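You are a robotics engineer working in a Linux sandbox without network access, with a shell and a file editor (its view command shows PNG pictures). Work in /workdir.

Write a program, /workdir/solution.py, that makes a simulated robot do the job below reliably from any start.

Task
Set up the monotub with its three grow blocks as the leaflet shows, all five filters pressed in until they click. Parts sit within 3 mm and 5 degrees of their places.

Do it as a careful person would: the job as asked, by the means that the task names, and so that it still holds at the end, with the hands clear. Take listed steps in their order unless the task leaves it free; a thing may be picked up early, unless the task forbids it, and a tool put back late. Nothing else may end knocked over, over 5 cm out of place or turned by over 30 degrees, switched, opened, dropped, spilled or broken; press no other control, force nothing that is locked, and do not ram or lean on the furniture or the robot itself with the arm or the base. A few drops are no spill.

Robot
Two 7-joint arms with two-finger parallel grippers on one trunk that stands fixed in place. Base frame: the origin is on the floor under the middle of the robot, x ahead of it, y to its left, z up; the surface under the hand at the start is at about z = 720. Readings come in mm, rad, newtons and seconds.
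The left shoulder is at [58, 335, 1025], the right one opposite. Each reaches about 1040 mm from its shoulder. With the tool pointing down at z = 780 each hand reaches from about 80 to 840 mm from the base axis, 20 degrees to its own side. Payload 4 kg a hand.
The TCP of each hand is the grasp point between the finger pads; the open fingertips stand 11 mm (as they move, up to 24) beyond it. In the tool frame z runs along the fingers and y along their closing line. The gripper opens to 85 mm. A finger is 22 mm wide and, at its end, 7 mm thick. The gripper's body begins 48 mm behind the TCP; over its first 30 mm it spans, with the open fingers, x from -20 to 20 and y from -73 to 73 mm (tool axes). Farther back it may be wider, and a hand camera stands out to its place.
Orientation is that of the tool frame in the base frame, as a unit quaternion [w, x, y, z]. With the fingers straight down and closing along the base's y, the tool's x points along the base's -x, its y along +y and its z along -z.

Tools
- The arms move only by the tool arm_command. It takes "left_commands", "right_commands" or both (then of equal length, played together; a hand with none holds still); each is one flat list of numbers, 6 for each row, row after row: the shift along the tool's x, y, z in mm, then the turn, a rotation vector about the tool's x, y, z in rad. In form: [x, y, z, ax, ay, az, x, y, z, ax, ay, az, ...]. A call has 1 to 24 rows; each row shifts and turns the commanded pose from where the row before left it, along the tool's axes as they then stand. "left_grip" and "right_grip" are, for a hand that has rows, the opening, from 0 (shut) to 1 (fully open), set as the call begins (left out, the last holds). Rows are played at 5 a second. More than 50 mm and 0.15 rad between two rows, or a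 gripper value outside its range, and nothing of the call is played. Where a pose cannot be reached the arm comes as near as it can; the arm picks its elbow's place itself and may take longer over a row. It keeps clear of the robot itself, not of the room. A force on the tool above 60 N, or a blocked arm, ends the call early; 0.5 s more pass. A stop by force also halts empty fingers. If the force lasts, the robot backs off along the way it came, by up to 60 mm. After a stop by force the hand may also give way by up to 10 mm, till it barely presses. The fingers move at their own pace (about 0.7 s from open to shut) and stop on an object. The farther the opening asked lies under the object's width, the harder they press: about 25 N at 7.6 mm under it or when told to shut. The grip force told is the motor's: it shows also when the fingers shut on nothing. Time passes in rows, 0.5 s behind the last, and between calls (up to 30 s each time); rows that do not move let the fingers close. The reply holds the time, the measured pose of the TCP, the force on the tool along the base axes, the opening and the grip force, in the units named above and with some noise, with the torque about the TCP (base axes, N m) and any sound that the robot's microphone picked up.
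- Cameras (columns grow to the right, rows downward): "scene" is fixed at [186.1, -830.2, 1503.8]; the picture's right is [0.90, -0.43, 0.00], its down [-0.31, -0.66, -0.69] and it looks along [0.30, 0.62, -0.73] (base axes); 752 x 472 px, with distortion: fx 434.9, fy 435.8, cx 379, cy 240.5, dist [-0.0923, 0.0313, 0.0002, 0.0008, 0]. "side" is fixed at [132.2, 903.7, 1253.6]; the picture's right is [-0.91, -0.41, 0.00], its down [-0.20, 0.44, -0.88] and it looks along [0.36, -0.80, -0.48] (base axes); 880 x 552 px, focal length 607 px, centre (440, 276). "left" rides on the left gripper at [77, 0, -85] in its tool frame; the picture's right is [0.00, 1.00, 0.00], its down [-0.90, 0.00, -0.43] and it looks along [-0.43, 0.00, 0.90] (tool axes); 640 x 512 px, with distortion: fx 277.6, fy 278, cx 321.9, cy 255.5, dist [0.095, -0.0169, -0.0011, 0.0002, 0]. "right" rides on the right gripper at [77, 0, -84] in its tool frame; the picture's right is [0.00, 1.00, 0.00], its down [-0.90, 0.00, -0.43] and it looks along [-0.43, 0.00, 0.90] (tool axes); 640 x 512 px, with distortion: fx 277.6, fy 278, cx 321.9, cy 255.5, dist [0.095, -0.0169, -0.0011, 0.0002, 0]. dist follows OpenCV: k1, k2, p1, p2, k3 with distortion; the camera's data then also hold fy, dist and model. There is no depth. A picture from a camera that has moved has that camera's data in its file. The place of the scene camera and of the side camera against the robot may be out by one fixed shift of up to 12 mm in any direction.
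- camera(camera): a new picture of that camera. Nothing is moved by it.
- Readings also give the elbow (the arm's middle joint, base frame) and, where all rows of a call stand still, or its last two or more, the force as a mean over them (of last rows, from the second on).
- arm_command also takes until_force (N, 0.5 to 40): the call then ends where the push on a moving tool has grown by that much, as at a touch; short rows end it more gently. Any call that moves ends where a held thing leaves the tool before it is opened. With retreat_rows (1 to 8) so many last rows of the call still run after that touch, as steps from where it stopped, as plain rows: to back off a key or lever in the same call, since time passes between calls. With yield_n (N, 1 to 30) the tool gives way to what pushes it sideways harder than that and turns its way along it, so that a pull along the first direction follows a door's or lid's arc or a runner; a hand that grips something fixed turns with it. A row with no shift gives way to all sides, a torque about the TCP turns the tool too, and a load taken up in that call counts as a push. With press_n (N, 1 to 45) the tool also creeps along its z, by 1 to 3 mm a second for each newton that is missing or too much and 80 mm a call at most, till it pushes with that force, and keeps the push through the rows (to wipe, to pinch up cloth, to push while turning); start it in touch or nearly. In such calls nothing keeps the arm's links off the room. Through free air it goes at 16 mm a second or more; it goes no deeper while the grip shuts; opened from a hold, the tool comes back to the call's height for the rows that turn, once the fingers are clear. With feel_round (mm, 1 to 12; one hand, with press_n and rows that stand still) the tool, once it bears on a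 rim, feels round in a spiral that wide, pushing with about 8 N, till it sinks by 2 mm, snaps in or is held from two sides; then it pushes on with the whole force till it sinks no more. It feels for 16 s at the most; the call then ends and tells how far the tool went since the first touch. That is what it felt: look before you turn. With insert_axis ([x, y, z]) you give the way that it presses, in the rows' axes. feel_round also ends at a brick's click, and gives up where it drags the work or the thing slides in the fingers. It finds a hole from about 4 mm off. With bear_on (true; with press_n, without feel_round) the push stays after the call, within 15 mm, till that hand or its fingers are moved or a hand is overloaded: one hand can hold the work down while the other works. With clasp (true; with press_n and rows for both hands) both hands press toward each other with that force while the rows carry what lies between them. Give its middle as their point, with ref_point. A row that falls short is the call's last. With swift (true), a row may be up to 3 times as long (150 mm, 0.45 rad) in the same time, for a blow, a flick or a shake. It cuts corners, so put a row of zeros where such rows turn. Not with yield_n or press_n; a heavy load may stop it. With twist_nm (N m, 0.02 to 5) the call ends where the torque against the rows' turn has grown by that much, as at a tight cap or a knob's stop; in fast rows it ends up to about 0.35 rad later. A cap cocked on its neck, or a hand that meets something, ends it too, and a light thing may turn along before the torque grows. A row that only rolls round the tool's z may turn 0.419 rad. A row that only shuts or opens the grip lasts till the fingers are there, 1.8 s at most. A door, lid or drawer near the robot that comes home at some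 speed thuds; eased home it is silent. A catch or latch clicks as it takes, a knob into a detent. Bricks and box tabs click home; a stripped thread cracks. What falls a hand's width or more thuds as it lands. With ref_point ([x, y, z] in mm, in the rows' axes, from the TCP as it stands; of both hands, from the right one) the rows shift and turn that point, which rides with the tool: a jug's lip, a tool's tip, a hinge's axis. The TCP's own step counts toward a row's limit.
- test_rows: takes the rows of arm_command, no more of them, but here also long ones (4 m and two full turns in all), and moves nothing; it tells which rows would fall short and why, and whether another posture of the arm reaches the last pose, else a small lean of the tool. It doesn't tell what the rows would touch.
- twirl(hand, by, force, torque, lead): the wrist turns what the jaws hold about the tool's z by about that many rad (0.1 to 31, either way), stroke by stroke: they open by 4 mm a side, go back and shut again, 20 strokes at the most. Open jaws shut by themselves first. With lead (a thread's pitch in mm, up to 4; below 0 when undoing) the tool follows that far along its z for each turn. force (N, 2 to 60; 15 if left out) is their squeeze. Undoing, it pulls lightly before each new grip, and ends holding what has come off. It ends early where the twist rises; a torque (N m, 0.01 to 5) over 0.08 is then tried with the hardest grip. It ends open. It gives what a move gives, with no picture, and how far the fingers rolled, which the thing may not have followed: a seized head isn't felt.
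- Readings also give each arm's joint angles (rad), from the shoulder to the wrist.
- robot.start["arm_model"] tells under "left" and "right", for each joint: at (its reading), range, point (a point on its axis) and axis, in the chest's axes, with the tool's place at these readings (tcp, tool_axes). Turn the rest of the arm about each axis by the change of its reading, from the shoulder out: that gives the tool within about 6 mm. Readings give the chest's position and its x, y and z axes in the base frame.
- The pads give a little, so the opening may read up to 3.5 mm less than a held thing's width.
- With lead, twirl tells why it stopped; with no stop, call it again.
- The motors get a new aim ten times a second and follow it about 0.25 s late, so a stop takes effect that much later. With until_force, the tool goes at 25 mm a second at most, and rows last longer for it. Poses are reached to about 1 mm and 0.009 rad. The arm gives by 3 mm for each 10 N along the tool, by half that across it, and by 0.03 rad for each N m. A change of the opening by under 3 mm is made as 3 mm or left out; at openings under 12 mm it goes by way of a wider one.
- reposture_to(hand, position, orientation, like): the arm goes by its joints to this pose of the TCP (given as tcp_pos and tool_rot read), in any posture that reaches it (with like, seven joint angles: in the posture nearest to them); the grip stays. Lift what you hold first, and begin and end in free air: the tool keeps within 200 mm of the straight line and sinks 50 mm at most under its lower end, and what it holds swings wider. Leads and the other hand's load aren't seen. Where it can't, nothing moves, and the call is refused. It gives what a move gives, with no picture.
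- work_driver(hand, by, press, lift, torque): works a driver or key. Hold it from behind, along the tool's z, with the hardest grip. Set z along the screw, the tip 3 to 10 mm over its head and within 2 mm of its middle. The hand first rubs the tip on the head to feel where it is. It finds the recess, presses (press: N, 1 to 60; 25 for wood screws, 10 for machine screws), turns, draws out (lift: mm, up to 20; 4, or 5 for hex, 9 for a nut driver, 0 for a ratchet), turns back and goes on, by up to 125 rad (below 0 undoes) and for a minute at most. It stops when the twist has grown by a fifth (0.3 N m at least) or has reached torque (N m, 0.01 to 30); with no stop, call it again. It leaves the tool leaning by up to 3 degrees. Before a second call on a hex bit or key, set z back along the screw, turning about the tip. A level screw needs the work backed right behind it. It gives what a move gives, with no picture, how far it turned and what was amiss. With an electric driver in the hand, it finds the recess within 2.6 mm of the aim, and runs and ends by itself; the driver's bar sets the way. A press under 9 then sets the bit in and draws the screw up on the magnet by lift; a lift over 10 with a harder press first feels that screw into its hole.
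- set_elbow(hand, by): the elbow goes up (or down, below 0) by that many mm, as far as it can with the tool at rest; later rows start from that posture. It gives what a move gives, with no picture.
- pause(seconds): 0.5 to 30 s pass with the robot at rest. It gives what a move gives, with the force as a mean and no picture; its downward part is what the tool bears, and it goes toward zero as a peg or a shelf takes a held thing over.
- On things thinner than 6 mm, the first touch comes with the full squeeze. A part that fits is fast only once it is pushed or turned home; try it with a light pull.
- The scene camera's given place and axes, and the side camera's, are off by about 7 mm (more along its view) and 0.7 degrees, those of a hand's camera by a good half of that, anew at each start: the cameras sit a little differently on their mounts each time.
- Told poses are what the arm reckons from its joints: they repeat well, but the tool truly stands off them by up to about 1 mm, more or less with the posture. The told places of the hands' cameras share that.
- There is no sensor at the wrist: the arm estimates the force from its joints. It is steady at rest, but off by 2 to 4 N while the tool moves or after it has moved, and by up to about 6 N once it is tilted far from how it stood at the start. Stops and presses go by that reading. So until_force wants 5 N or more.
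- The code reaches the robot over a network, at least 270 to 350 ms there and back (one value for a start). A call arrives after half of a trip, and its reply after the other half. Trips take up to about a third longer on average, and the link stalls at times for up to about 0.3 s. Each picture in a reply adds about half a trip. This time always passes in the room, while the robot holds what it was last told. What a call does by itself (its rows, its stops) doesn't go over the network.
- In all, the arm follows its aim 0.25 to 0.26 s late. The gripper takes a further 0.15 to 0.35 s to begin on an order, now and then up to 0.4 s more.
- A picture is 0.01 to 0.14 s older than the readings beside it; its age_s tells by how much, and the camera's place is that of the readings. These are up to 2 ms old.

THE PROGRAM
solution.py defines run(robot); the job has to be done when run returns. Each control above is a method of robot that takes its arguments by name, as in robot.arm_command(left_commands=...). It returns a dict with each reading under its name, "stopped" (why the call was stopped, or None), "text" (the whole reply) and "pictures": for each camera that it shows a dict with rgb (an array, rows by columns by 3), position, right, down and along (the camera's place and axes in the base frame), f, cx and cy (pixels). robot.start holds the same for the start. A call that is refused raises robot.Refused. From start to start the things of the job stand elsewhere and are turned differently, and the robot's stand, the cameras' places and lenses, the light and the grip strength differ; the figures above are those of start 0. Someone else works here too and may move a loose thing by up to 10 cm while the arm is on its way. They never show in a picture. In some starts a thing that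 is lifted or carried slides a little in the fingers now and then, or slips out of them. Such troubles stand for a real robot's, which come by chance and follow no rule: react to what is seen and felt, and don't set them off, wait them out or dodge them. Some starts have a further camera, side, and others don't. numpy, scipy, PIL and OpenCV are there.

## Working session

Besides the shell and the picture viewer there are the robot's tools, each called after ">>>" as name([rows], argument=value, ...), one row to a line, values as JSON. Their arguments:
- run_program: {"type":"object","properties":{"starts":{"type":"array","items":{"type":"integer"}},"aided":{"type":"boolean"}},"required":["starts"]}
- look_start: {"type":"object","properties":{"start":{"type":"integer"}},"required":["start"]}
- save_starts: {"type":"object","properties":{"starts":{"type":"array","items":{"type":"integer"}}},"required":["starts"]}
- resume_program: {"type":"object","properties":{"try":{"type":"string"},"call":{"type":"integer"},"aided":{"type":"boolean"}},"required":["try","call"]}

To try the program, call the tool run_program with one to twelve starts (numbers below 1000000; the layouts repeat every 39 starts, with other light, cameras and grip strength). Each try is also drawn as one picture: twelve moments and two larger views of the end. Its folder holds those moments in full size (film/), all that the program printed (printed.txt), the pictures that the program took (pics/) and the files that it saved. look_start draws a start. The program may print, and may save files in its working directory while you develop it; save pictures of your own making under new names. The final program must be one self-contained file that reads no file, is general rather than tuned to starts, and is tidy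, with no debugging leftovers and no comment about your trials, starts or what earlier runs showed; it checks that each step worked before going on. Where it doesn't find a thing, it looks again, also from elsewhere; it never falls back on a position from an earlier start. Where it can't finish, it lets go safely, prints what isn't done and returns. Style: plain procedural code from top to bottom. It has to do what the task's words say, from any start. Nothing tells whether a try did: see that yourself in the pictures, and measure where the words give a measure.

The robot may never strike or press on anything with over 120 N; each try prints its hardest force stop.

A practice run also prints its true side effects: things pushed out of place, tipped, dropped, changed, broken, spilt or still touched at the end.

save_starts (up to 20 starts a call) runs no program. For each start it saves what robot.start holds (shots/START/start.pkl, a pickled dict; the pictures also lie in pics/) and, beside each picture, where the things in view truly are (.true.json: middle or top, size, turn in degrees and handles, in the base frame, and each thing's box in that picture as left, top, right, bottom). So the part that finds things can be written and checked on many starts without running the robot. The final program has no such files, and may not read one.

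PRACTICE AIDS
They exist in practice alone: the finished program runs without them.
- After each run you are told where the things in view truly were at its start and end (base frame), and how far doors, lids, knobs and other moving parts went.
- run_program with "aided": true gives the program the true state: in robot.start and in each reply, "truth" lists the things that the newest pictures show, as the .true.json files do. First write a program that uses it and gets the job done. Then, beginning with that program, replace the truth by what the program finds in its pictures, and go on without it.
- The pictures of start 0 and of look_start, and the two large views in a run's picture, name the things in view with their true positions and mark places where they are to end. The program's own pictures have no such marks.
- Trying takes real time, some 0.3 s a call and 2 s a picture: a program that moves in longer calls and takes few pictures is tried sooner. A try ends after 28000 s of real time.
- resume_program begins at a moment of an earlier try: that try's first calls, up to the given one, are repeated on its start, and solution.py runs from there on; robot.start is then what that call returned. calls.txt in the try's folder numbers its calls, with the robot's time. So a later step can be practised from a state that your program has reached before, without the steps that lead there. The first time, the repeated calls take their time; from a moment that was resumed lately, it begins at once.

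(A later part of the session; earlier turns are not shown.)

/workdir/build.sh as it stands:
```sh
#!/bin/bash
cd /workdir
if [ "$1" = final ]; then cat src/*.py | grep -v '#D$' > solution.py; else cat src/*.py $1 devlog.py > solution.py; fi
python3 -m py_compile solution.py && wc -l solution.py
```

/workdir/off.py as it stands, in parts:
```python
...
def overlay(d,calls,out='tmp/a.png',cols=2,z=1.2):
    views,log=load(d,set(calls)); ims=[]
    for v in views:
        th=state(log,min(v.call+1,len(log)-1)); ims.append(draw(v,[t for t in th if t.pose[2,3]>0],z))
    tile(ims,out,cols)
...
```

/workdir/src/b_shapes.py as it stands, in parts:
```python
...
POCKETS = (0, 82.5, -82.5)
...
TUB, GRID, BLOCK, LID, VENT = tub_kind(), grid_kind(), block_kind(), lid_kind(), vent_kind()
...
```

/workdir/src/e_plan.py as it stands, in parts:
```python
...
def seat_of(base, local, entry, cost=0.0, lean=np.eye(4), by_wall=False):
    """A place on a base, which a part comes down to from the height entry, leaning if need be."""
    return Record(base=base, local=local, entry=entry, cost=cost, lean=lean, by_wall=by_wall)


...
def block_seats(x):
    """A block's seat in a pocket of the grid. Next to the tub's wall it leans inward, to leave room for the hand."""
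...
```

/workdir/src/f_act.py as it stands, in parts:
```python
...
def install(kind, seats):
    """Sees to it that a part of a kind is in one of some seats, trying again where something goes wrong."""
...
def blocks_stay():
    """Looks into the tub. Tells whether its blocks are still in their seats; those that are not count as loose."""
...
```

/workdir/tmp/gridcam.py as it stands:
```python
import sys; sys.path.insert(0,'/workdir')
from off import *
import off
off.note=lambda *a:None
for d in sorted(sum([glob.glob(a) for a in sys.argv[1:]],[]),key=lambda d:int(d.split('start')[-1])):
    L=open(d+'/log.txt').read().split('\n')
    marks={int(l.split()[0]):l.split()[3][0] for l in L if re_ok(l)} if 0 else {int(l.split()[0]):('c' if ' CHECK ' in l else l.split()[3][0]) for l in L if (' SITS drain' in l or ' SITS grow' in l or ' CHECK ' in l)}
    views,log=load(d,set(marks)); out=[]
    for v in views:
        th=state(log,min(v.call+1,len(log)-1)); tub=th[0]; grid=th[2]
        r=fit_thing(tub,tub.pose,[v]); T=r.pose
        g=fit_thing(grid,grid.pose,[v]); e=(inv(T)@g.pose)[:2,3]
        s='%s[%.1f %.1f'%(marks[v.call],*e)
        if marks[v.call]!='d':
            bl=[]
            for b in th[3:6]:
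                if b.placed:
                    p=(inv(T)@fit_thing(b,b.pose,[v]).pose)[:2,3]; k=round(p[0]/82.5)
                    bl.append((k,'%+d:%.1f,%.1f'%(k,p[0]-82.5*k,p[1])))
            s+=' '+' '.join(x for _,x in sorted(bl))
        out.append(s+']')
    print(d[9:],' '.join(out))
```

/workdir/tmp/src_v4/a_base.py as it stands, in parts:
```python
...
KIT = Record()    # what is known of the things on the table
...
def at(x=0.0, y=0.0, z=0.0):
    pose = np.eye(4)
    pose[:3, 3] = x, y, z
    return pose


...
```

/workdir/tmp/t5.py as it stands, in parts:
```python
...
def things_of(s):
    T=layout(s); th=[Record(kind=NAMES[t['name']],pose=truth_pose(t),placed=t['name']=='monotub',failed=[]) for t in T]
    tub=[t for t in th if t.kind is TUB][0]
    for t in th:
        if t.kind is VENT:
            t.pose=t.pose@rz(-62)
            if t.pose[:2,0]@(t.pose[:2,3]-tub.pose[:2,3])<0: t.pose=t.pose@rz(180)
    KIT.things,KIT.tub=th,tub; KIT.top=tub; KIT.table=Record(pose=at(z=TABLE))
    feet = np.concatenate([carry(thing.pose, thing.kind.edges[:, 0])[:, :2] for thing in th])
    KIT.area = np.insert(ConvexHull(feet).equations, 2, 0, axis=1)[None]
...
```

```bash
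cd /workdir; export OPENBLAS_NUM_THREADS=1; sed -i 's/KIT.things,KIT.tub=th,tub; KIT.top=tub;/KIT.things,KIT.tub=th,tub; KIT.top=tub; KIT.grid=[t for t in th if t.kind is GRID][0];/' tmp/t5.py; (python3 tmp/t5.py $(seq 0 19) > tmp/t5a.txt & python3 tmp/t5.py $(seq 20 38) > tmp/t5b.txt; wait; cat tmp/t5a.txt tmp/t5b.txt | cut -c1-150)
```

```text
0 dr l0+0 W1/45/z975 gr l0+0 gr l0+6 gr l0+5 ve r0+0 ve l0+1 ve r0+0 ve l0+1 li r0+0 W4/135/z975 mi r0+1 hu r0+1 fa r0+0 fa r0+0 18s
1 dr l0+1 W1/45/z975 gr l0+1 gr l0+7 gr l0+6 ve r2+0 ve l0+1 ve r0+0 ve l2+2X li r0+0 W5/135/z975 mi r0+0 hu r0+0 fa r0+0 fa r0+0 12s
2 dr l2+0 W8/-135/z975 gr l0+0 gr l0+5 gr l0+5 ve l1+20 ve l0+14 ve r0+4 ve r0+6 li r0+1 W4/135/z975 mi r0+2 hu r0+1 fa r0+1 fa r0+1 14s
3 dr l0+1 W7/45/z975 gr l0+1 gr l0+7 gr l0+6 ve l0+16 ve l0+14 ve r0+5 ve r0+22 li r0+0 W7/-135/z975 mi r0+0 hu r0+0 fa r0+0 fa r0+0 8s
4 dr l0+2 W1/-135/z975 gr r2+0 gr l0+7 gr l0+9 ve l0+1 ve r0+2 ve l1+1 ve r6+2 li r0+0 W8/-30/z975 mi r0+0 hu r0+0 fa r0+0 fa r0+0 9s
5 dr l0+0 W0/135/z975 gr l0+1 gr l1+6 gr l0+6 ve r3+8 ve r0+1 ve l1+1 ve r1+14 li r0+0 W5/-45/z975 mi r0+0 hu r0+0 fa r0+0 fa r0+0 21s
6 dr l0+0 W4/30/z975 gr l0+0 gr l0+6 gr l0+5 ve r0+0 ve l0+1 ve r0+0 ve l0+1 li r0+0 W3/-135/z975 mi l2+0 hu l0+0 fa r0+0 fa r0+0 23s
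7 dr l0+1 W1/135/z975 gr l0+1 gr l0+6 gr l0+7 ve r1+0 ve r0+0 ve l0+1 ve l0+1 li r0+0 W2/45/z975 mi r0+0 hu r0+0 fa r0+0 fa r0+0 20s
8 dr l0+0 W0/45/z975 gr l0+0 gr l0+5 gr l0+5 ve l1+13 ve l0+0 ve r0+1 ve r0+1 li r0+1 W1/-135/z975 mi r0+2 hu r0+1 fa r0+0 fa r0+0 16s
9 dr l0+1 W2/-45/z975 gr l0+1 gr l0+7 gr l0+6 ve r0+0 ve l0+2 ve r0+0 ve l1+2 li r0+0 W5/150/z975 mi r0+0 hu r0+0 fa r0+0 fa r0+0 9s
10 dr l0+0 W6/45/z975 gr l0+0 gr l0+6 gr l0+5 ve r0+0 ve l1+1 ve r6+0 ve l1+1 li r0+0 W4/135/z975 mi r0+1 hu l3+0X fa r0+0 fa r0+0 31s
11 dr l0+1 W1/135/z975 gr l0+2 gr l0+6 gr l0+8 ve r0+0 ve l0+1 ve r1+0 ve l0+1 li r0+0 W5/-30/z975 mi r0+0 hu r0+0 fa r0+0 fa r0+0 16s
12 dr l0+0 W1/-135/z975 gr l0+0 gr l0+5 gr l0+6 ve l0+0 ve r1+1 ve l2+0 ve r0+2 li r0+0 W5/45/z975 mi r1+1X hu r0+1 fa r0+0 fa r0+0 24s
13 dr l0+0 W0/-135/z975 gr l0+0 gr l0+5 gr l0+6 ve l3+14 ve l18+0N ve r0+1 ve r6+1 li r0+0 W1/45/z975 mi r0+1 hu r0+0 fa r2+0 fa r0+0 18s
14 dr l0+0 W1/-135/z975 gr l0+0 gr l0+5 gr l0+5 ve l0+1 ve l0+0 ve r2+1 ve r0+1 li r0+0 W4/45/z975 mi r0+0 hu r0+0 fa r0+1 fa r0+1 15s
15 dr l0+0 W0/45/z975 gr l0+1 gr l0+7 gr l0+5 ve l0+0 ve r0+1 ve l0+0 ve r0+1 li r0+0 W5/-135/z975 mi r0+0 hu r0+0 fa r0+0 fa r0+0 21s
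16 dr l1+0 W3/30/z975 gr l0+0 gr l0+6 gr l0+5 ve r0+0 ve l0+1 ve r0+0 ve l0+1 li r0+0 W5/-135/z975 mi r0+1 hu r0+1 fa r0+0 fa r0+0 17s
17 dr l0+1 W2/-135/z975 gr r1+0 gr l0+6 gr l0+7 ve l0+0 ve r0+1 ve l0+0 ve r1+1 li r0+0 W7/-30/z975 mi r0+0 hu r0+0 fa r0+0 fa r0+0 15s
18 dr l0+0 W0/45/z975 gr r1+0 gr l0+6 gr l0+5 ve l0+0 ve r0+1 ve l0+0 ve r2+1 li r0+0 W3/-135/z975 mi r0+1 hu r0+1 fa r1+0 fa r0+0 30s
19 dr l3+2 W7/-45/z975 gr l0+1 gr l0+7 gr l0+6 ve r0+15 ve r6+0 ve l0+1 ve l0+1 li r0+0 W5/150/z975 mi r0+0 hu r0+1 fa r0+0 fa r0+0 9s
20 dr l0+0 W11/-120/z975 gr l0+0 gr l0+5 gr l0+5 ve l0+38 ve l0+23 ve r0+5 ve r0+8 li r0+1 W3/135/z975 mi r0+1 hu l1+0 fa r0+4 fa r0+2 16s
21 dr l13+1 W2/-45/z975 gr l0+2 gr l0+8 gr l0+6 ve r0+0 ve l0+1 ve r0+0 ve l2+2X li r0+0 W8/-150/z975 mi r1+0X hu r0+0 fa r0+0 fa r0+0 8s
22 dr l0+1 W4/-135/z975 gr l0+1 gr l0+6 gr l0+6 ve r1+2 ve r2+1 ve l2+3 ve r0+3 li r0+0 W5/45/z975 mi r0+0 hu r0+0 fa r0+0 fa r0+0 15s
23 dr l0+1 W1/45/z975 gr l1+1 gr l0+6 gr l0+6 ve r0+4 ve r2+3 ve r2+3 ve l1+2 li r0+0 W4/-135/z975 mi r0+0 hu r0+0 fa r0+0 fa r0+0 24s
24 dr l0+0 W5/45/z975 gr l0+0 gr l0+5 gr l0+5 ve l1+16 ve r1+15 ve l0+6 ve r8+6 li r0+0 W5/-45/z975 mi r0+0 hu r0+1 fa r0+0 fa r0+0 13s
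25 dr l2+1 W5/120/z975 gr l0+2 gr l0+7 gr l0+7 ve r1+13 ve r0+5 ve l0+2 ve r0+15 li r0+0 W7/-45/z975 mi r0+0 hu r0+0 fa r0+0 fa r0+0 12s
26 dr l0+0 W1/45/z975 gr l0+0 gr l0+6 gr l0+5 ve l0+0 ve r0+1 ve l1+0 ve r0+1 li r0+0 W4/-135/z975 mi r0+1 hu l0+0 fa r0+0 fa r0+0 27s
27 dr l0+0 W1/45/z975 gr l0+1 gr l0+7 gr l0+5 ve r1+0 ve l0+1 ve r0+0 ve l0+2 li r0+0 W4/135/z975 mi l3+0 hu r0+0 fa r0+0 fa r0+0 19s
28 dr l12+0 W1/45/z975 gr l1+0 gr l0+6 gr l0+5 ve l0+0 ve l1+0 ve r0+1 ve r0+1 li r0+0 W2/-135/z975 mi r0+1 hu r0+1 fa r0+0 fa r0+0 12s
29 dr l0+0 W1/45/z975 gr l0+0 gr l0+6 gr l0+5 ve r0+1 ve l0+1 ve r0+0 ve l0+1 li r0+0 W4/135/z975 mi r0+1 hu r0+1 fa r0+0 fa r0+0 26s
30 dr l0+0 W3/-45/z975 gr l0+1 gr l0+7 gr l0+5 ve l0+0 ve r0+1 ve l0+0 ve r1+1 li r1+0 W4/-135/z975 mi r0+1 hu r0+0 fa r0+0 fa r0+0 12s
31 dr l0+0 W2/45/z975 gr l0+1 gr l0+6 gr l0+5 ve l2+0 ve l0+0 ve r0+1 ve r0+1 li r0+0 W3/-135/z975 mi r0+1 hu r0+0 fa r0+0 fa r0+0 22s
32 dr l0+1 W8/30/z975 gr l3+0 gr l0+6 gr l0+5 ve r0+0 ve l0+1 ve r0+0 ve l0+1 li r0+0 W4/-135/z975 mi r0+1 hu r0+1 fa r0+0 fa r0+0 23s
33 dr l0+0 W1/-45/z975 gr l0+1 gr l0+7 gr l0+5 ve r0+0 ve r0+0 ve l0+1 ve l0+1 li r0+0 W2/-135/z975 mi r0+0 hu r0+0 fa r0+0 fa r0+0 15s
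34 dr l4+0 W8/-45/z975 gr l0+0 gr l0+6 gr l0+5 ve r0+0 ve l0+1 ve r0+0 ve l0+1 li r0+0 W5/-135/z975 mi r0+1 hu r0+1 fa r0+0 fa r0+0 27s
35 dr l0+0 W6/-120/z975 gr l0+0 gr l0+5 gr l0+5 ve l0+4 ve r0+6 ve l1+4 ve r0+2 li r0+0 W5/135/z975 mi r0+0 hu r0+1 fa r0+0 fa r0+0 20s
36 dr l12+1 W4/120/z975 gr l0+2 gr l0+7 gr l0+8 ve r0+15 ve r0+4 ve l0+2 ve l0+3 li r0+0 W5/-45/z975 mi r0+0 hu r0+0 fa r0+0 fa r0+0 16s
37 dr l0+2 W0/-45/z975 gr r2+0 gr l0+8 gr l0+7 ve r0+1 ve r0+2 ve l0+2 ve l0+3 li r0+0 W6/135/z975 mi r0+0 hu r0+0 fa r0+0 fa r0+0 19s
38 dr r27+0 W5/150/z975 gr l0+1 gr l0+7 gr l0+6 ve r0+0 ve l1+2 ve r0+0 ve l0+2 li r0+0 W7/150/z975 mi r0+0 hu r0+0 fa r0+0 fa r0+0 17s
```

```bash
cd /workdir; cat > tmp/x_blocks.py <<'EOF'
def assemble():
    install(GRID, [seat_of(KIT.tub, at(z=4), 135)])
    for x in POCKETS:
        install(BLOCK, block_seats(x))
    blocks_stay()
EOF
./build.sh tmp/x_blocks.py
```

```text
1978 solution.py
```

>>> run_program(starts=[17,19,11,4,23,25,27,31,33,34])

```text
start 17: the program ran to its end; ended at 316 s after 135 calls; force stops 0; side effects: none; picture: runs/025_start17/film.png
truly, at the start (base frame, mm): monotub middle [518.0, -112.0, 785.0], turned 85.0 degrees; drain grid middle [813.0, 251.0, 740.0], turned 128.0 degrees; grow block middle [511.0, 423.0, 750.0], turned 94.0 degrees; grow block middle [514.0, 285.0, 750.0], turned -58.0 degrees; grow block middle [786.0, -93.0, 750.0], turned -29.0 degrees; monotub lid middle [765.0, -420.0, 740.0], turned 89.0 degrees; humidity gauge middle [498.0, -412.0, 733.0], turned 89.0 degrees; mist nozzle middle [503.0, -528.0, 742.0], turned -6.0 degrees; air fan middle [595.0, -457.0, 732.0], turned 24.0 degrees; vent filter middle [457.0, 151.0, 738.0], turned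 -40.0 degrees; vent filter middle [579.0, 143.0, 738.0], turned -23.0 degrees; vent filter middle [481.0, -334.0, 738.0], turned -56.0 degrees; vent filter middle [589.0, -365.0, 738.0], turned 9.0 degrees; fan filter middle [619.0, -687.0, 729.0], turned 114.0 degrees
truly, at the end (base frame, mm): monotub middle [518.0, -112.0, 785.0], turned 85.0 degrees; drain grid middle [519.0, -112.0, 744.0], turned 85.0 degrees; grow block middle [511.0, -193.0, 762.0], turned 84.0 degrees; grow block middle [526.0, -31.0, 762.0], turned -95.0 degrees; grow block middle [518.0, -112.0, 762.0], turned -96.0 degrees; monotub lid middle [765.0, -420.0, 740.0], turned 89.0 degrees; humidity gauge middle [498.0, -412.0, 733.0], turned 89.0 degrees; mist nozzle middle [503.0, -528.0, 742.0], turned -6.0 degrees; air fan middle [595.0, -457.0, 732.0], turned 24.0 degrees; vent filter middle [457.0, 151.0, 738.0], turned -40.0 degrees; vent filter middle [579.0, 143.0, 738.0], turned -23.0 degrees; vent filter middle [481.0, -334.0, 738.0], turned -56.0 degrees; vent filter middle [589.0, -365.0, 738.0], turned 9.0 degrees; fan filter middle [619.0, -687.0, 729.0], turned 114.0 degrees
Not in place: lid, vent filter, vent filter, vent filter, vent filter, mist nozzle, humidity gauge, fan, fan filter.
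cpu 47.2 calls 135

start 19: the program ran to its end; ended at 292 s after 129 calls; force stops 0; side effects: none; picture: runs/025_start19/film.png
truly, at the start (base frame, mm): monotub middle [681.0, -11.0, 785.0], turned -62.0 degrees; drain grid middle [877.0, 370.0, 740.0], turned 26.0 degrees; grow block middle [614.0, 589.0, 750.0], turned -92.0 degrees; grow block middle [611.0, 365.0, 750.0], turned 2.0 degrees; grow block middle [491.0, 299.0, 750.0], turned 1.0 degrees; monotub lid middle [783.0, -350.0, 740.0], turned -90.0 degrees; humidity gauge middle [589.0, -384.0, 733.0], turned -6.0 degrees; mist nozzle middle [520.0, -378.0, 742.0], turned -11.0 degrees; air fan middle [605.0, -480.0, 732.0], turned 16.0 degrees; vent filter middle [562.0, 212.0, 738.0], turned -15.0 degrees; vent filter middle [622.0, 266.0, 738.0], turned -26.0 degrees; vent filter middle [565.0, -269.0, 738.0], turned -24.0 degrees; vent filter middle [638.0, -242.0, 738.0], turned -20.0 degrees; fan filter middle [490.0, -231.0, 729.0], turned -2.0 degrees
truly, at the end (base frame, mm): monotub middle [681.0, -11.0, 785.0], turned -62.0 degrees; drain grid middle [681.0, -10.0, 744.0], turned 118.0 degrees; grow block middle [643.0, 62.0, 762.0], turned -62.0 degrees; grow block middle [719.0, -82.0, 762.0], turned -61.0 degrees; grow block middle [681.0, -10.0, 762.0], turned 119.0 degrees; monotub lid middle [783.0, -350.0, 740.0], turned -90.0 degrees; humidity gauge middle [589.0, -384.0, 733.0], turned -6.0 degrees; mist nozzle middle [520.0, -378.0, 742.0], turned -11.0 degrees; air fan middle [605.0, -480.0, 732.0], turned 16.0 degrees; vent filter middle [562.0, 212.0, 738.0], turned -15.0 degrees; vent filter middle [622.0, 266.0, 738.0], turned -26.0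 degrees; vent filter middle [565.0, -269.0, 738.0], turned -24.0 degrees; vent filter middle [638.0, -242.0, 738.0], turned -20.0 degrees; fan filter middle [490.0, -231.0, 729.0], turned -2.0 degrees
Not in place: lid, vent filter, vent filter, vent filter, vent filter, mist nozzle, humidity gauge, fan, fan filter.
cpu 44.0 calls 129

start 11: the program ran to its end; ended at 291 s after 129 calls; force stops 0; side effects: none; picture: runs/025_start11/film.png
truly, at the start (base frame, mm): monotub middle [577.0, -108.0, 785.0], turned 103.0 degrees; drain grid middle [662.0, 368.0, 740.0], turned 120.0 degrees; grow block middle [359.0, 491.0, 750.0], turned -158.0 degrees; grow block middle [417.0, 313.0, 750.0], turned 90.0 degrees; grow block middle [397.0, 219.0, 750.0], turned -92.0 degrees; monotub lid middle [635.0, -489.0, 740.0], turned -92.0 degrees; humidity gauge middle [338.0, -447.0, 733.0], turned 79.0 degrees; mist nozzle middle [350.0, -281.0, 742.0], turned 17.0 degrees; air fan middle [399.0, -649.0, 732.0], turned -48.0 degrees; vent filter middle [420.0, 108.0, 738.0], turned -42.0 degrees; vent filter middle [585.0, 143.0, 738.0], turned -53.0 degrees; vent filter middle [354.0, -337.0, 738.0], turned -37.0 degrees; vent filter middle [438.0, -332.0, 738.0], turned -27.0 degrees; fan filter middle [461.0, -439.0, 729.0], turned 162.0 degrees; leaflet middle [879.0, -429.0, 853.0], turned -86.0 degrees
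truly, at the end (base frame, mm): monotub middle [577.0, -108.0, 785.0], turned 103.0 degrees; drain grid middle [576.0, -106.0, 744.0], turned 103.0 degrees; grow block middle [557.0, -27.0, 762.0], turned 103.0 degrees; grow block middle [596.0, -187.0, 762.0], turned 105.0 degrees; grow block middle [577.0, -109.0, 762.0], turned -77.0 degrees; monotub lid middle [635.0, -489.0, 740.0], turned -92.0 degrees; humidity gauge middle [338.0, -447.0, 733.0], turned 79.0 degrees; mist nozzle middle [350.0, -281.0, 742.0], turned 17.0 degrees; air fan middle [399.0, -649.0, 732.0], turned -48.0 degrees; vent filter middle [420.0, 108.0, 738.0], turned -42.0 degrees; vent filter middle [585.0, 143.0, 738.0], turned -53.0 degrees; vent filter middle [354.0, -337.0, 738.0], turned -37.0 degrees; vent filter middle [438.0, -332.0, 738.0], turned -27.0 degrees; fan filter middle [461.0, -439.0, 729.0], turned 162.0 degrees
Not in place: lid, vent filter, vent filter, vent filter, vent filter, mist nozzle, humidity gauge, fan, fan filter.
cpu 44.7 calls 129

start 4: the program ran to its end; ended at 356 s after 168 calls; force stops 0; side effects: none; picture: runs/025_start4/film.png
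truly, at the start (base frame, mm): monotub middle [459.0, -216.0, 785.0], turned 82.0 degrees; drain grid middle [687.0, 139.0, 740.0], turned 120.0 degrees; grow block middle [446.0, 306.0, 750.0], turned -97.0 degrees; grow block middle [505.0, 413.0, 750.0], turned 79.0 degrees; grow block middle [414.0, 185.0, 750.0], turned 143.0 degrees; monotub lid middle [634.0, -566.0, 740.0], turned -88.0 degrees; humidity gauge middle [706.0, -299.0, 733.0], turned 160.0 degrees; mist nozzle middle [459.0, -505.0, 742.0], turned -110.0 degrees; air fan middle [471.0, -766.0, 732.0], turned -166.0 degrees; vent filter middle [389.0, 58.0, 738.0], turned -42.0 degrees; vent filter middle [393.0, -11.0, 738.0], turned -39.0 degrees; vent filter middle [422.0, -410.0, 738.0], turned -23.0 degrees; vent filter middle [486.0, -442.0, 738.0], turned -19.0 degrees; fan filter middle [328.0, -429.0, 729.0], turned -7.0 degrees
truly, at the end (base frame, mm): monotub middle [459.0, -216.0, 785.0], turned 82.0 degrees; drain grid middle [460.0, -214.0, 744.0], turned 83.0 degrees; grow block middle [471.0, -130.0, 762.0], turned -98.0 degrees; grow block middle [448.0, -297.0, 762.0], turned 82.0 degrees; grow block middle [460.0, -213.0, 762.0], turned 83.0 degrees; monotub lid middle [634.0, -566.0, 740.0], turned -88.0 degrees; humidity gauge middle [706.0, -299.0, 733.0], turned 160.0 degrees; mist nozzle middle [459.0, -505.0, 742.0], turned -110.0 degrees; air fan middle [471.0, -766.0, 732.0], turned -166.0 degrees; vent filter middle [389.0, 58.0, 738.0], turned -42.0 degrees; vent filter middle [393.0, -11.0, 738.0], turned -39.0 degrees; vent filter middle [422.0, -410.0, 738.0], turned -23.0 degrees; vent filter middle [486.0, -442.0, 738.0], turned -19.0 degrees; fan filter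 middle [328.0, -429.0, 729.0], turned -7.0 degrees
Not in place: lid, grow block, grow block, vent filter, vent filter, vent filter, vent filter, mist nozzle, humidity gauge, fan, fan filter.
cpu 47.6 calls 168

start 23: the program ran to its end; ended at 289 s after 123 calls; force stops 0; side effects: none; picture: runs/025_start23/film.png
truly, at the start (base frame, mm): monotub middle [501.0, -86.0, 785.0], turned -171.0 degrees; drain grid middle [717.0, 244.0, 740.0], turned 42.0 degrees; grow block middle [324.0, 491.0, 750.0], turned 100.0 degrees; grow block middle [367.0, 402.0, 750.0], turned -91.0 degrees; grow block middle [351.0, 300.0, 750.0], turned -105.0 degrees; monotub lid middle [583.0, -400.0, 740.0], turned -90.0 degrees; humidity gauge middle [365.0, -412.0, 733.0], turned -56.0 degrees; mist nozzle middle [376.0, -603.0, 742.0], turned 83.0 degrees; air fan middle [413.0, -665.0, 732.0], turned 1.0 degrees; vent filter middle [397.0, 149.0, 738.0], turned -16.0 degrees; vent filter middle [326.0, 212.0, 738.0], turned -34.0 degrees; vent filter middle [363.0, -283.0, 738.0], turned -42.0 degrees; vent filter middle [381.0, -340.0, 738.0], turned -13.0 degrees; fan filter middle [365.0, -499.0, 729.0], turned -98.0 degrees
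truly, at the end (base frame, mm): monotub middle [501.0, -86.0, 785.0], turned -171.0 degrees; drain grid middle [501.0, -86.0, 744.0], turned 9.0 degrees; grow block middle [420.0, -99.0, 762.0], turned 9.0 degrees; grow block middle [583.0, -74.0, 762.0], turned -172.0 degrees; grow block middle [501.0, -86.0, 762.0], turned -171.0 degrees; monotub lid middle [583.0, -400.0, 740.0], turned -90.0 degrees; humidity gauge middle [365.0, -412.0, 733.0], turned -56.0 degrees; mist nozzle middle [376.0, -603.0, 742.0], turned 83.0 degrees; air fan middle [413.0, -665.0, 732.0], turned 1.0 degrees; vent filter middle [397.0, 149.0, 738.0], turned -16.0 degrees; vent filter middle [326.0, 212.0, 738.0], turned -34.0 degrees; vent filter middle [363.0, -283.0, 738.0], turned -42.0 degrees; vent filter middle [381.0, -340.0, 738.0], turned -13.0 degrees; fan filter middle [365.0, -499.0, 729.0], turned -98.0 degrees
Not in place: lid, vent filter, vent filter, vent filter, vent filter, mist nozzle, humidity gauge, fan, fan filter.
cpu 42.0 calls 123

start 25: the program ran to its end; ended at 295 s after 130 calls; force stops 0; side effects: none; picture: runs/025_start25/film.png
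truly, at the start (base frame, mm): monotub middle [576.0, -146.0, 785.0], turned 172.0 degrees; drain grid middle [806.0, 168.0, 740.0], turned -11.0 degrees; grow block middle [509.0, 487.0, 750.0], turned -110.0 degrees; grow block middle [479.0, 356.0, 750.0], turned -81.0 degrees; grow block middle [503.0, 236.0, 750.0], turned 94.0 degrees; monotub lid middle [683.0, -450.0, 740.0], turned -90.0 degrees; humidity gauge middle [525.0, -495.0, 733.0], turned 138.0 degrees; mist nozzle middle [396.0, -462.0, 742.0], turned 14.0 degrees; air fan middle [500.0, -593.0, 732.0], turned 84.0 degrees; vent filter middle [428.0, 140.0, 738.0], turned -28.0 degrees; vent filter middle [555.0, 49.0, 738.0], turned 2.0 degrees; vent filter middle [458.0, -328.0, 738.0], turned -30.0 degrees; vent filter middle [531.0, -341.0, 738.0], turned -34.0 degrees; fan filter middle [413.0, -566.0, 729.0], turned 41.0 degrees
truly, at the end (base frame, mm): monotub middle [576.0, -146.0, 785.0], turned 172.0 degrees; drain grid middle [576.0, -146.0, 744.0], turned -8.0 degrees; grow block middle [495.0, -134.0, 762.0], turned 173.0 degrees; grow block middle [658.0, -159.0, 762.0], turned 171.0 degrees; grow block middle [577.0, -147.0, 762.0], turned -8.0 degrees; monotub lid middle [683.0, -450.0, 740.0], turned -90.0 degrees; humidity gauge middle [525.0, -495.0, 733.0], turned 138.0 degrees; mist nozzle middle [396.0, -462.0, 742.0], turned 14.0 degrees; air fan middle [500.0, -593.0, 732.0], turned 84.0 degrees; vent filter middle [428.0, 140.0, 738.0], turned -28.0 degrees; vent filter middle [555.0, 49.0, 738.0], turned 2.0 degrees; vent filter middle [458.0, -328.0, 738.0], turned -30.0 degrees; vent filter middle [531.0, -341.0, 738.0], turned -34.0 degrees; fan filter middle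 [413.0, -566.0, 729.0], turned 41.0 degrees
Not in place: lid, vent filter, vent filter, vent filter, vent filter, mist nozzle, humidity gauge, fan, fan filter.
cpu 47.8 calls 130

start 27: the program ran to its end; ended at 458 s after 194 calls; force stops 0; side effects: none; picture: runs/025_start27/film.png
truly, at the start (base frame, mm): monotub middle [450.0, -50.0, 785.0], turned -90.0 degrees; drain grid middle [733.0, 82.0, 740.0], turned 73.0 degrees; grow block middle [627.0, 373.0, 750.0], turned -118.0 degrees; grow block middle [467.0, 459.0, 750.0], turned 113.0 degrees; grow block middle [430.0, 308.0, 750.0], turned -52.0 degrees; monotub lid middle [637.0, -377.0, 740.0], turned -95.0 degrees; humidity gauge middle [402.0, -572.0, 733.0], turned 100.0 degrees; mist nozzle middle [343.0, -235.0, 742.0], turned 133.0 degrees; air fan middle [527.0, -607.0, 732.0], turned 36.0 degrees; vent filter middle [541.0, 183.0, 738.0], turned -31.0 degrees; vent filter middle [480.0, 147.0, 738.0], turned -40.0 degrees; vent filter middle [348.0, -297.0, 738.0], turned 0.0 degrees; vent filter middle [432.0, -230.0, 738.0], turned -46.0 degrees; fan filter middle [460.0, -439.0, 729.0], turned -137.0 degrees
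truly, at the end (base frame, mm): monotub middle [450.0, -50.0, 785.0], turned -90.0 degrees; drain grid middle [450.0, -50.0, 744.0], turned 90.0 degrees; grow block middle [450.0, 33.0, 762.0], turned -90.0 degrees; grow block middle [451.0, -135.0, 762.0], turned 90.0 degrees; grow block middle [451.0, -51.0, 762.0], turned -90.0 degrees; monotub lid middle [637.0, -377.0, 740.0], turned -95.0 degrees; humidity gauge middle [402.0, -572.0, 733.0], turned 100.0 degrees; mist nozzle middle [343.0, -235.0, 742.0], turned 133.0 degrees; air fan middle [527.0, -607.0, 732.0], turned 36.0 degrees; vent filter middle [541.0, 183.0, 738.0], turned -31.0 degrees; vent filter middle [480.0, 147.0, 738.0], turned -40.0 degrees; vent filter middle [348.0, -297.0, 738.0], turned 0.0 degrees; vent filter middle [432.0, -230.0, 738.0], turned -46.0 degrees; fan filter middle [460.0, -439.0, 729.0], turned -137.0 degrees
Looking again, as the grow block slipped out of the fingers.
Not in place: lid, vent filter, vent filter, vent filter, vent filter, mist nozzle, humidity gauge, fan, fan filter.
cpu 82.5 calls 194

start 31: the program ran to its end; ended at 301 s after 133 calls; force stops 0; side effects: none; picture: runs/025_start31/film.png
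truly, at the start (base frame, mm): monotub middle [574.0, -39.0, 785.0], turned -108.0 degrees; drain grid middle [776.0, 367.0, 740.0], turned -115.0 degrees; grow block middle [525.0, 468.0, 750.0], turned -75.0 degrees; grow block middle [509.0, 338.0, 750.0], turned -110.0 degrees; grow block middle [383.0, 234.0, 750.0], turned 5.0 degrees; monotub lid middle [691.0, -409.0, 740.0], turned -91.0 degrees; humidity gauge middle [406.0, -428.0, 733.0], turned -97.0 degrees; mist nozzle middle [541.0, -509.0, 742.0], turned -86.0 degrees; air fan middle [433.0, -526.0, 732.0], turned 77.0 degrees; vent filter middle [458.0, 223.0, 738.0], turned -40.0 degrees; vent filter middle [551.0, 183.0, 738.0], turned -2.0 degrees; vent filter middle [440.0, -254.0, 738.0], turned -17.0 degrees; vent filter middle [433.0, -307.0, 738.0], turned -45.0 degrees; fan filter middle [490.0, -410.0, 729.0], turned -104.0 degrees
truly, at the end (base frame, mm): monotub middle [574.0, -39.0, 785.0], turned -108.0 degrees; drain grid middle [574.0, -41.0, 744.0], turned -108.0 degrees; grow block middle [549.0, -118.0, 762.0], turned -108.0 degrees; grow block middle [600.0, 38.0, 762.0], turned -108.0 degrees; grow block middle [574.0, -41.0, 762.0], turned 72.0 degrees; monotub lid middle [691.0, -409.0, 740.0], turned -91.0 degrees; humidity gauge middle [406.0, -428.0, 733.0], turned -97.0 degrees; mist nozzle middle [541.0, -509.0, 742.0], turned -86.0 degrees; air fan middle [433.0, -526.0, 732.0], turned 77.0 degrees; vent filter middle [458.0, 223.0, 738.0], turned -40.0 degrees; vent filter middle [551.0, 183.0, 738.0], turned -2.0 degrees; vent filter middle [440.0, -254.0, 738.0], turned -17.0 degrees; vent filter middle [433.0, -307.0, 738.0], turned -45.0 degrees; fan filter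 middle [490.0, -410.0, 729.0], turned -104.0 degrees
Not in place: lid, vent filter, vent filter, vent filter, vent filter, mist nozzle, humidity gauge, fan, fan filter.
cpu 46.2 calls 133

start 33: the program ran to its end; ended at 272 s after 121 calls; force stops 0; side effects: none; picture: runs/025_start33/film.png
truly, at the start (base frame, mm): monotub middle [531.0, -81.0, 785.0], turned -62.0 degrees; drain grid middle [828.0, 247.0, 740.0], turned -83.0 degrees; grow block middle [491.0, 429.0, 750.0], turned 67.0 degrees; grow block middle [505.0, 311.0, 750.0], turned -91.0 degrees; grow block middle [509.0, 223.0, 750.0], turned -93.0 degrees; monotub lid middle [683.0, -450.0, 740.0], turned -90.0 degrees; humidity gauge middle [789.0, -153.0, 733.0], turned 174.0 degrees; mist nozzle middle [577.0, -653.0, 742.0], turned -146.0 degrees; air fan middle [426.0, -614.0, 732.0], turned -100.0 degrees; vent filter middle [392.0, 180.0, 738.0], turned -17.0 degrees; vent filter middle [632.0, 152.0, 738.0], turned -15.0 degrees; vent filter middle [396.0, -298.0, 738.0], turned -32.0 degrees; vent filter middle [513.0, -356.0, 738.0], turned -17.0 degrees; fan filter middle [464.0, -425.0, 729.0], turned -22.0 degrees
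truly, at the end (base frame, mm): monotub middle [531.0, -81.0, 785.0], turned -62.0 degrees; drain grid middle [530.0, -81.0, 744.0], turned -62.0 degrees; grow block middle [492.0, -8.0, 762.0], turned 118.0 degrees; grow block middle [570.0, -153.0, 762.0], turned -63.0 degrees; grow block middle [532.0, -83.0, 762.0], turned -62.0 degrees; monotub lid middle [683.0, -450.0, 740.0], turned -90.0 degrees; humidity gauge middle [789.0, -153.0, 733.0], turned 174.0 degrees; mist nozzle middle [577.0, -653.0, 742.0], turned -146.0 degrees; air fan middle [426.0, -614.0, 732.0], turned -100.0 degrees; vent filter middle [392.0, 180.0, 738.0], turned -17.0 degrees; vent filter middle [632.0, 152.0, 738.0], turned -15.0 degrees; vent filter middle [396.0, -298.0, 738.0], turned -32.0 degrees; vent filter middle [513.0, -356.0, 738.0], turned -17.0 degrees; fan filter middle [464.0, -425.0, 729.0], turned -22.0 degrees
Not in place: lid, vent filter, vent filter, vent filter, vent filter, mist nozzle, humidity gauge, fan, fan filter.
cpu 42.8 calls 121

start 34: the program ran to its end; ended at 347 s after 166 calls; force stops 0; side effects: none; picture: runs/025_start34/film.png
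truly, at the start (base frame, mm): monotub middle [500.0, 0.0, 785.0], turned -90.0 degrees; drain grid middle [828.0, 145.0, 740.0], turned -11.0 degrees; grow block middle [527.0, 568.0, 750.0], turned -70.0 degrees; grow block middle [462.0, 404.0, 750.0], turned 95.0 degrees; grow block middle [681.0, 430.0, 750.0], turned 125.0 degrees; monotub lid middle [676.0, -360.0, 740.0], turned -90.0 degrees; humidity gauge middle [678.0, -122.0, 733.0], turned -173.0 degrees; mist nozzle middle [482.0, -338.0, 742.0], turned -109.0 degrees; air fan middle [509.0, -600.0, 732.0], turned -128.0 degrees; vent filter middle [426.0, 244.0, 738.0], turned -18.0 degrees; vent filter middle [631.0, 250.0, 738.0], turned -32.0 degrees; vent filter middle [411.0, -226.0, 738.0], turned -41.0 degrees; vent filter middle [508.0, -271.0, 738.0], turned -39.0 degrees; fan filter middle [404.0, -344.0, 729.0], turned 135.0 degrees
truly, at the end (base frame, mm): monotub middle [500.0, 0.0, 785.0], turned -90.0 degrees; drain grid middle [502.0, 1.0, 744.0], turned 90.0 degrees; grow block middle [500.0, -81.0, 762.0], turned -90.0 degrees; grow block middle [501.0, 0.0, 762.0], turned 90.0 degrees; grow block middle [500.0, 83.0, 762.0], turned 90.0 degrees; monotub lid middle [676.0, -360.0, 740.0], turned -90.0 degrees; humidity gauge middle [678.0, -122.0, 733.0], turned -173.0 degrees; mist nozzle middle [482.0, -338.0, 742.0], turned -109.0 degrees; air fan middle [509.0, -600.0, 732.0], turned -128.0 degrees; vent filter middle [426.0, 244.0, 738.0], turned -18.0 degrees; vent filter middle [631.0, 250.0, 738.0], turned -32.0 degrees; vent filter middle [411.0, -226.0, 738.0], turned -41.0 degrees; vent filter middle [508.0, -271.0, 738.0], turned -39.0 degrees; fan filter middle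 [404.0, -344.0, 729.0], turned 135.0 degrees
Not in place: lid, vent filter, vent filter, vent filter, vent filter, mist nozzle, humidity gauge, fan, fan filter.
cpu 47.2 calls 166
```

```bash
cd /workdir; export OPENBLAS_NUM_THREADS=1; python3 tmp/gridcam.py 'runs/025*'; for s in 4 11 34; do echo == $s; grep -E "take (drain|grow)|put (drain|grow)|LEVEL (drain|grow)|GRID|CHECK|locate tub|lowered|stopped" runs/025_start$s/log.txt | cut -c1-130; done
```

```text
start4 d[-1.9 -0.1] g[-1.7 0.2 +0:-1.0,0.1] g[-2.1 -0.2 +0:-1.8,-0.5 +1:-0.5,-1.1] g[-1.6 -0.4 +0:3.3,-0.7 +1:1.6,-1.0] g[-2.8 -0.0 -1:0.7,0.0 +0:2.8,-0.3 +1:0.9,-0.8] c[-0.6 -0.3 -1:0.5,-0.1]
start11 d[-1.6 -0.4] g[-1.7 -0.5 +0:-0.6,0.2] g[-1.5 -0.3 +0:-0.6,0.4 +1:-1.7,0.2] g[-1.1 -0.3 -1:-0.5,-0.2 +0:1.1,0.5 +1:-1.0,0.1] c[-1.4 -0.1 -1:-0.5,-0.3 +0:0.7,0.1 +1:-1.4,-0.2]
start17 d[-0.5 -1.0] g[-0.3 -1.1 +0:0.2,-0.8] g[-0.3 -1.0 +0:-0.0,-0.6 +1:-0.8,-0.2] g[-0.0 -0.9 -1:1.0,-0.9 +0:-0.2,-0.5 +1:-1.1,-0.2] c[-0.2 -1.3 -1:0.8,-1.0 +0:0.2,-0.4 +1:-0.6,-0.2]
start19 d[-0.8 0.9] g[-0.8 0.9 +0:-0.7,0.7] g[-0.7 1.0 +0:-0.8,0.6 +1:-2.0,0.2] g[-0.5 1.0 -1:0.7,1.0 +0:-0.4,0.6 +1:-1.8,0.3] c[-0.4 1.1 -1:0.5,0.8 +0:-0.5,0.4 +1:-2.1,-0.1]
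start23 d[-0.1 -0.0] g[0.0 0.1 +0:-0.7,0.1] g[-0.1 -0.0 +0:-0.7,0.0 +1:0.4,-1.1] g[0.1 -0.1 -1:0.8,-0.4 +0:-0.3,-0.0 +1:0.3,-1.3] c[0.3 0.1 -1:0.7,-0.4 +0:-0.2,0.2 +1:0.4,-1.0]
start25 d[0.5 -0.4] g[0.4 -0.4 +0:1.1,-1.0] g[-0.3 -0.4 +0:-0.2,-1.1 +1:0.6,-1.3] g[0.0 -0.3 -1:1.1,0.1 +0:0.5,-1.2 +1:0.3,-1.6] c[0.2 -0.4 -1:1.0,0.4 +0:0.7,-0.9 +1:0.8,-1.2]
start27 d[0.3 -0.0] g[0.5 -0.1 +0:-0.2,-1.0] g[-0.4 -0.1 +0:-0.8,-1.1 +1:0.3,0.1] g[0.2 -0.1 -1:-2.1,-1.0 +0:-0.7,-1.5 +1:0.5,-0.3] c[-0.5 -0.4 -1:-2.1,-0.7 +0:-0.9,-0.9 +1:0.4,0.1]
start31 d[-0.8 -0.5] g[-0.6 -0.6 +0:-0.8,-0.9] g[-1.9 -0.7 +0:-2.9,-1.0 +1:-1.4,-1.4] g[-1.5 -0.7 -1:-0.1,-0.9 +0:-2.1,-0.9 +1:-1.3,-1.4] c[-1.6 -0.8 -1:-0.2,-0.6 +0:-2.0,-0.9 +1:-1.4,-1.2]
start33 d[-0.1 -0.4] g[-0.3 -0.4 +0:0.0,0.3] g[-0.3 -0.4 +0:-0.9,0.5 +1:-0.5,0.4] g[0.0 -0.3 -1:-0.2,-0.0 +0:2.3,0.5 +1:-0.3,0.5] c[-0.3 -0.1 -1:-0.4,0.0 +0:1.7,0.2 +1:-1.1,0.3]
start34 d[0.2 -2.0] d[0.3 -1.2] g[0.5 -1.0 +0:-0.5,-0.9] g[0.3 -1.1 +0:-0.5,-1.1 +1:0.2,-0.2] g[0.8 -1.1 -1:0.9,-0.3 +0:0.1,-1.1 +1:-0.0,-0.4] c[0.5 -1.6 -1:0.9,-0.4 +0:0.1,-1.0 +1:0.4,-0.2]
== 4
11 t19 take drain grid left [210.   9.  -0.] 16.2 30
30 t92 locate tub (-0.3 -0.2 0.0 | -0.0 0.0 -0.0) 0.84 313
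30 t92 put drain grid [172.   9.   0.] 1.7
36 t105 lowered (-0.7 0.3 1.7 | -0.1 -0.1 0.0) [-1.   0.6  2.9]
40 t110 locate tub (2.3 -0.7 0.0 | 0.0 -0.0 0.2) 0.55 401
40 t110 LEVEL drain grid (-1.9 -0.1 -0.0 | -0.0 -0.0 -0.1) 0.83 328
40 t110 take grow block right [-127.    0.   -0.] 15.5 70
54 t143 locate tub (-2.1 0.7 0.0 | -0.0 0.0 -0.1) 0.86 404
54 t143 put grow block [-188.    0.    0.] 0.1
63 t160 lowered (-0.4 -0.8 -0.2 | -0.0 0.2 0.1) [0.7 0.3 0. ]
67 t166 locate tub (-0.0 -0.0 0.0 | 0.0 0.0 0.0) 0.87 442
67 t166 GRID (-1.7 0.2 4.0 | -0.0 -0.0 0.1)
67 t166 LEVEL grow block (-0.1 0.1 -0.0 | -0.0 0.0 0.1) 0.94 66
67 t166 take grow block left [173.   5.  -0.] 20.8 70
80 t193 locate tub (2.3 -0.7 0.0 | -0.0 -0.0 -0.0) 0.77 107
80 t193 put grow block [171.   5. -10.] 6.2
86 t206 lowered (-0.4 -0.5 1.3 | 0.1 -0.2 -0.0) [-3.   0.   3.2]
94 t218 locate tub (0.0 -0.2 0.0 | 0.0 -0.0 0.1) 0.83 267
94 t218 GRID (-2.1 -0.2 4.0 | -0.0 -0.0 -0.0)
94 t218 LEVEL grow block (0.4 -1.2 0.0 | 0.0 -0.0 -0.3) 0.93 54
94 t218 take grow block left [169.  10.  -0.] 34.2 70
106 t244 locate tub (2.5 0.1 0.0 | 0.0 -0.0 0.1) 0.82 57
106 t244 put grow block [175.  10.  11.] 10.2
120 t267 lowered (-0.2 0.4 0.6 | -0.1 -0.1 0.3) [-2.1  1.4 -0.5]
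128 t278 locate tub (-2.4 0.1 0.0 | -0.0 0.0 -0.1) 0.81 258
128 t278 GRID (-1.7 -0.4 4.0 | -0.0 -0.0 0.2)
128 t278 LEVEL grow block (4.4 -0.9 0.0 | -0.0 0.0 0.7) 0.93 54
128 t278 take grow block right [-187.   -0.    8.] 28.0 61
146 t316 locate tub (-1.4 0.8 -0.0 | -0.0 0.0 -0.1) 0.8 81
146 t316 put grow block [-188.   -0.   13.] 3.8
154 t331 lowered (-0.2 0.1 0.2 | 0.0 -0.1 -0.2) [ 1.7  1.6 -1. ]
162 t343 locate tub (-0.5 0.1 -0.0 | -0.0 -0.0 0.0) 0.86 262
162 t343 GRID (-2.7 -0.0 4.0 | -0.0 -0.0 0.2)
162 t343 LEVEL grow block (1.7 0.1 -0.0 | -0.0 -0.0 -0.2) 0.93 66
164 t346 locate tub (0.2 -0.1 -0.0 | 0.0 0.0 -0.0) 0.87 410
164 t346 CHECK 5.32 0.94 59
164 t346 CHECK 1.88 0.94 66
164 t346 CHECK 4.27 0.93 54
== 11
11 t20 take drain grid left [210.   9.   0.] 17.2 30
26 t85 locate tub (-0.4 -0.1 0.0 | -0.0 0.0 0.1) 0.85 300
26 t85 put drain grid [193.   9.   0.] 0.7
33 t100 lowered (1.0 -0.1 0.2 | 0.2 0.0 0.1) [-0.9  0.  -0.5]
37 t106 locate tub (0.9 0.8 0.0 | -0.0 -0.0 0.0) 0.79 409
37 t106 LEVEL drain grid (-1.6 -0.4 -0.0 | 0.0 0.0 -0.0) 0.93 331
37 t106 take grow block left [178.   5.   0.] 14.1 70
49 t134 locate tub (-0.0 -0.2 0.0 | 0.0 -0.0 0.0) 0.81 402
49 t134 put grow block [193.   5.  -0.] 1.5
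55 t147 lowered (0.3 0.2 0.3 | 0.3 0.0 0.0) [ 0.2  1.5 -2.9]
59 t153 locate tub (-0.1 0.1 -0.0 | 0.0 -0.0 -0.0) 0.79 446
59 t153 GRID (-1.7 -0.5 4.0 | 0.0 0.0 -0.0)
59 t153 LEVEL grow block (0.2 0.4 0.0 | 0.0 0.0 -0.1) 0.94 66
59 t153 take grow block left [180.  10.  -0.] 25.1 70
71 t179 locate tub (-0.1 -0.4 -0.0 | 0.0 -0.0 0.1) 0.76 85
71 t179 put grow block [195.  10.  10.] 6.4
85 t203 lowered (0.0 -0.5 0.7 | -0.1 -0.1 0.3) [-0.1  0.5 -1.8]
93 t214 locate tub (-0.2 0.7 -0.0 | 0.0 0.0 -0.0) 0.84 269
93 t214 GRID (-1.5 -0.3 4.0 | 0.0 -0.0 -0.1)
93 t214 LEVEL grow block (-0.8 0.4 0.0 | 0.0 0.0 1.0) 0.93 54
93 t214 take grow block left [292.   5.   0.] 25.6 70
105 t242 locate tub (0.2 -0.8 0.0 | -0.0 -0.0 -0.0) 0.85 72
105 t242 put grow block [193.   5. -11.] 6.4
114 t259 lowered (-0.3 0.2 0.3 | 0.1 0.4 -0.0) [-0.7  0.3 -1.7]
122 t271 locate tub (-0.2 0.5 -0.0 | 0.0 -0.0 -0.1) 0.86 273
122 t271 GRID (-1.1 -0.3 4.0 | 0.0 -0.0 -0.0)
122 t271 LEVEL grow block (0.3 -0.1 0.0 | -0.0 0.0 -0.6) 0.93 66
125 t281 locate tub (0.0 -0.8 -0.0 | -0.0 -0.0 0.1) 0.81 424
125 t281 CHECK 0.83 0.94 66
125 t281 CHECK 1.31 0.93 54
125 t281 CHECK 0.13 0.91 66
== 34
11 t19 take drain grid left [79.  9. -8.] 16.6 30
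25 t84 locate tub (1.2 -0.8 0.0 | -0.0 0.0 0.1) 0.82 301
25 t84 put drain grid [180.  10.  -1.] 0.4
36 t104 lowered (0.4 0.7 -0.1 | -0.0 -0.1 -0.3) [-0.3 -0.1 -0.5]
40 t109 locate tub (-0.4 1.6 -0.0 | -0.0 0.0 -0.1) 0.78 405
40 t109 LEVEL drain grid (0.2 -2.0 -0.0 | -0.0 0.0 -0.1) 0.85 329
40 t109 take drain grid left [180.   9.   0.] 1.7 30
54 t139 locate tub (0.5 -2.4 -0.0 | -0.0 -0.0 0.1) 0.87 255
54 t139 put drain grid [180.   9.   0.] 0.0
65 t158 lowered (-0.0 0.5 0.0 | 0.2 0.0 0.0) [ 1.4  0.6 -1.4]
69 t164 locate tub (-0.3 1.2 -0.0 | -0.0 0.0 -0.0) 0.83 396
69 t164 LEVEL drain grid (0.3 -1.2 -0.0 | -0.0 -0.0 -0.1) 0.86 329
69 t164 take grow block left [185.   0.  -0.] 13.6 70
82 t191 locate tub (-0.1 0.1 -0.0 | -0.0 0.0 -0.0) 0.74 402
82 t191 put grow block [180.   0.   0.] 0.0
92 t209 lowered (0.2 -0.6 -0.0 | 0.1 0.0 0.0) [-0.1 -0.4 -2.2]
96 t214 locate tub (-0.2 -0.2 0.0 | 0.0 0.0 -0.0) 0.78 443
96 t214 GRID (0.5 -1.0 4.0 | -0.0 -0.0 -0.1)
96 t214 LEVEL grow block (-0.7 -0.3 0.0 | -0.0 -0.0 0.0) 0.93 66
96 t214 take grow block left [215.  -0.  -0.] 18.7 70
108 t238 locate tub (-0.0 0.2 -0.0 | -0.0 0.0 0.0) 0.82 77
108 t238 put grow block [180.   1. -11.] 5.1
122 t260 lowered (0.2 -0.2 0.0 | -0.0 0.3 0.4) [ 0.6  1.9 -1.9]
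130 t272 locate tub (0.2 0.1 -0.0 | -0.0 0.0 0.0) 0.87 259
130 t272 GRID (0.3 -1.1 4.0 | -0.0 -0.0 -0.0)
130 t272 LEVEL grow block (0.0 0.3 0.0 | -0.0 -0.0 0.6) 0.94 66
130 t272 take grow block left [200.  -0.   0.] 27.5 70
142 t297 locate tub (0.1 0.2 -0.0 | -0.0 0.0 0.0) 0.77 86
142 t297 put grow block [180.   0.  10.] 5.9
151 t314 lowered (-0.6 0.3 0.4 | 0.4 0.2 0.0) [ 0.6  1.7 -3.6]
159 t325 locate tub (0.1 0.0 -0.0 | -0.0 0.0 -0.0) 0.81 275
159 t325 GRID (0.8 -1.1 4.0 | 0.0 -0.0 -0.1)
159 t325 LEVEL grow block (0.8 0.2 0.0 | -0.0 0.0 -0.0) 0.94 66
162 t336 locate tub (1.8 -2.4 0.0 | 0.0 0.0 0.2) 0.79 442
162 t336 CHECK 0.42 0.94 66
162 t336 CHECK 0.56 0.93 54
162 t336 CHECK 0.49 0.94 66
```

```bash
cd /workdir; export OPENBLAS_NUM_THREADS=1; python3 -c "
from off import *
overlay('runs/025_start4',[80,94,106,128],z=1.3)"
```

```text
(no output)
```

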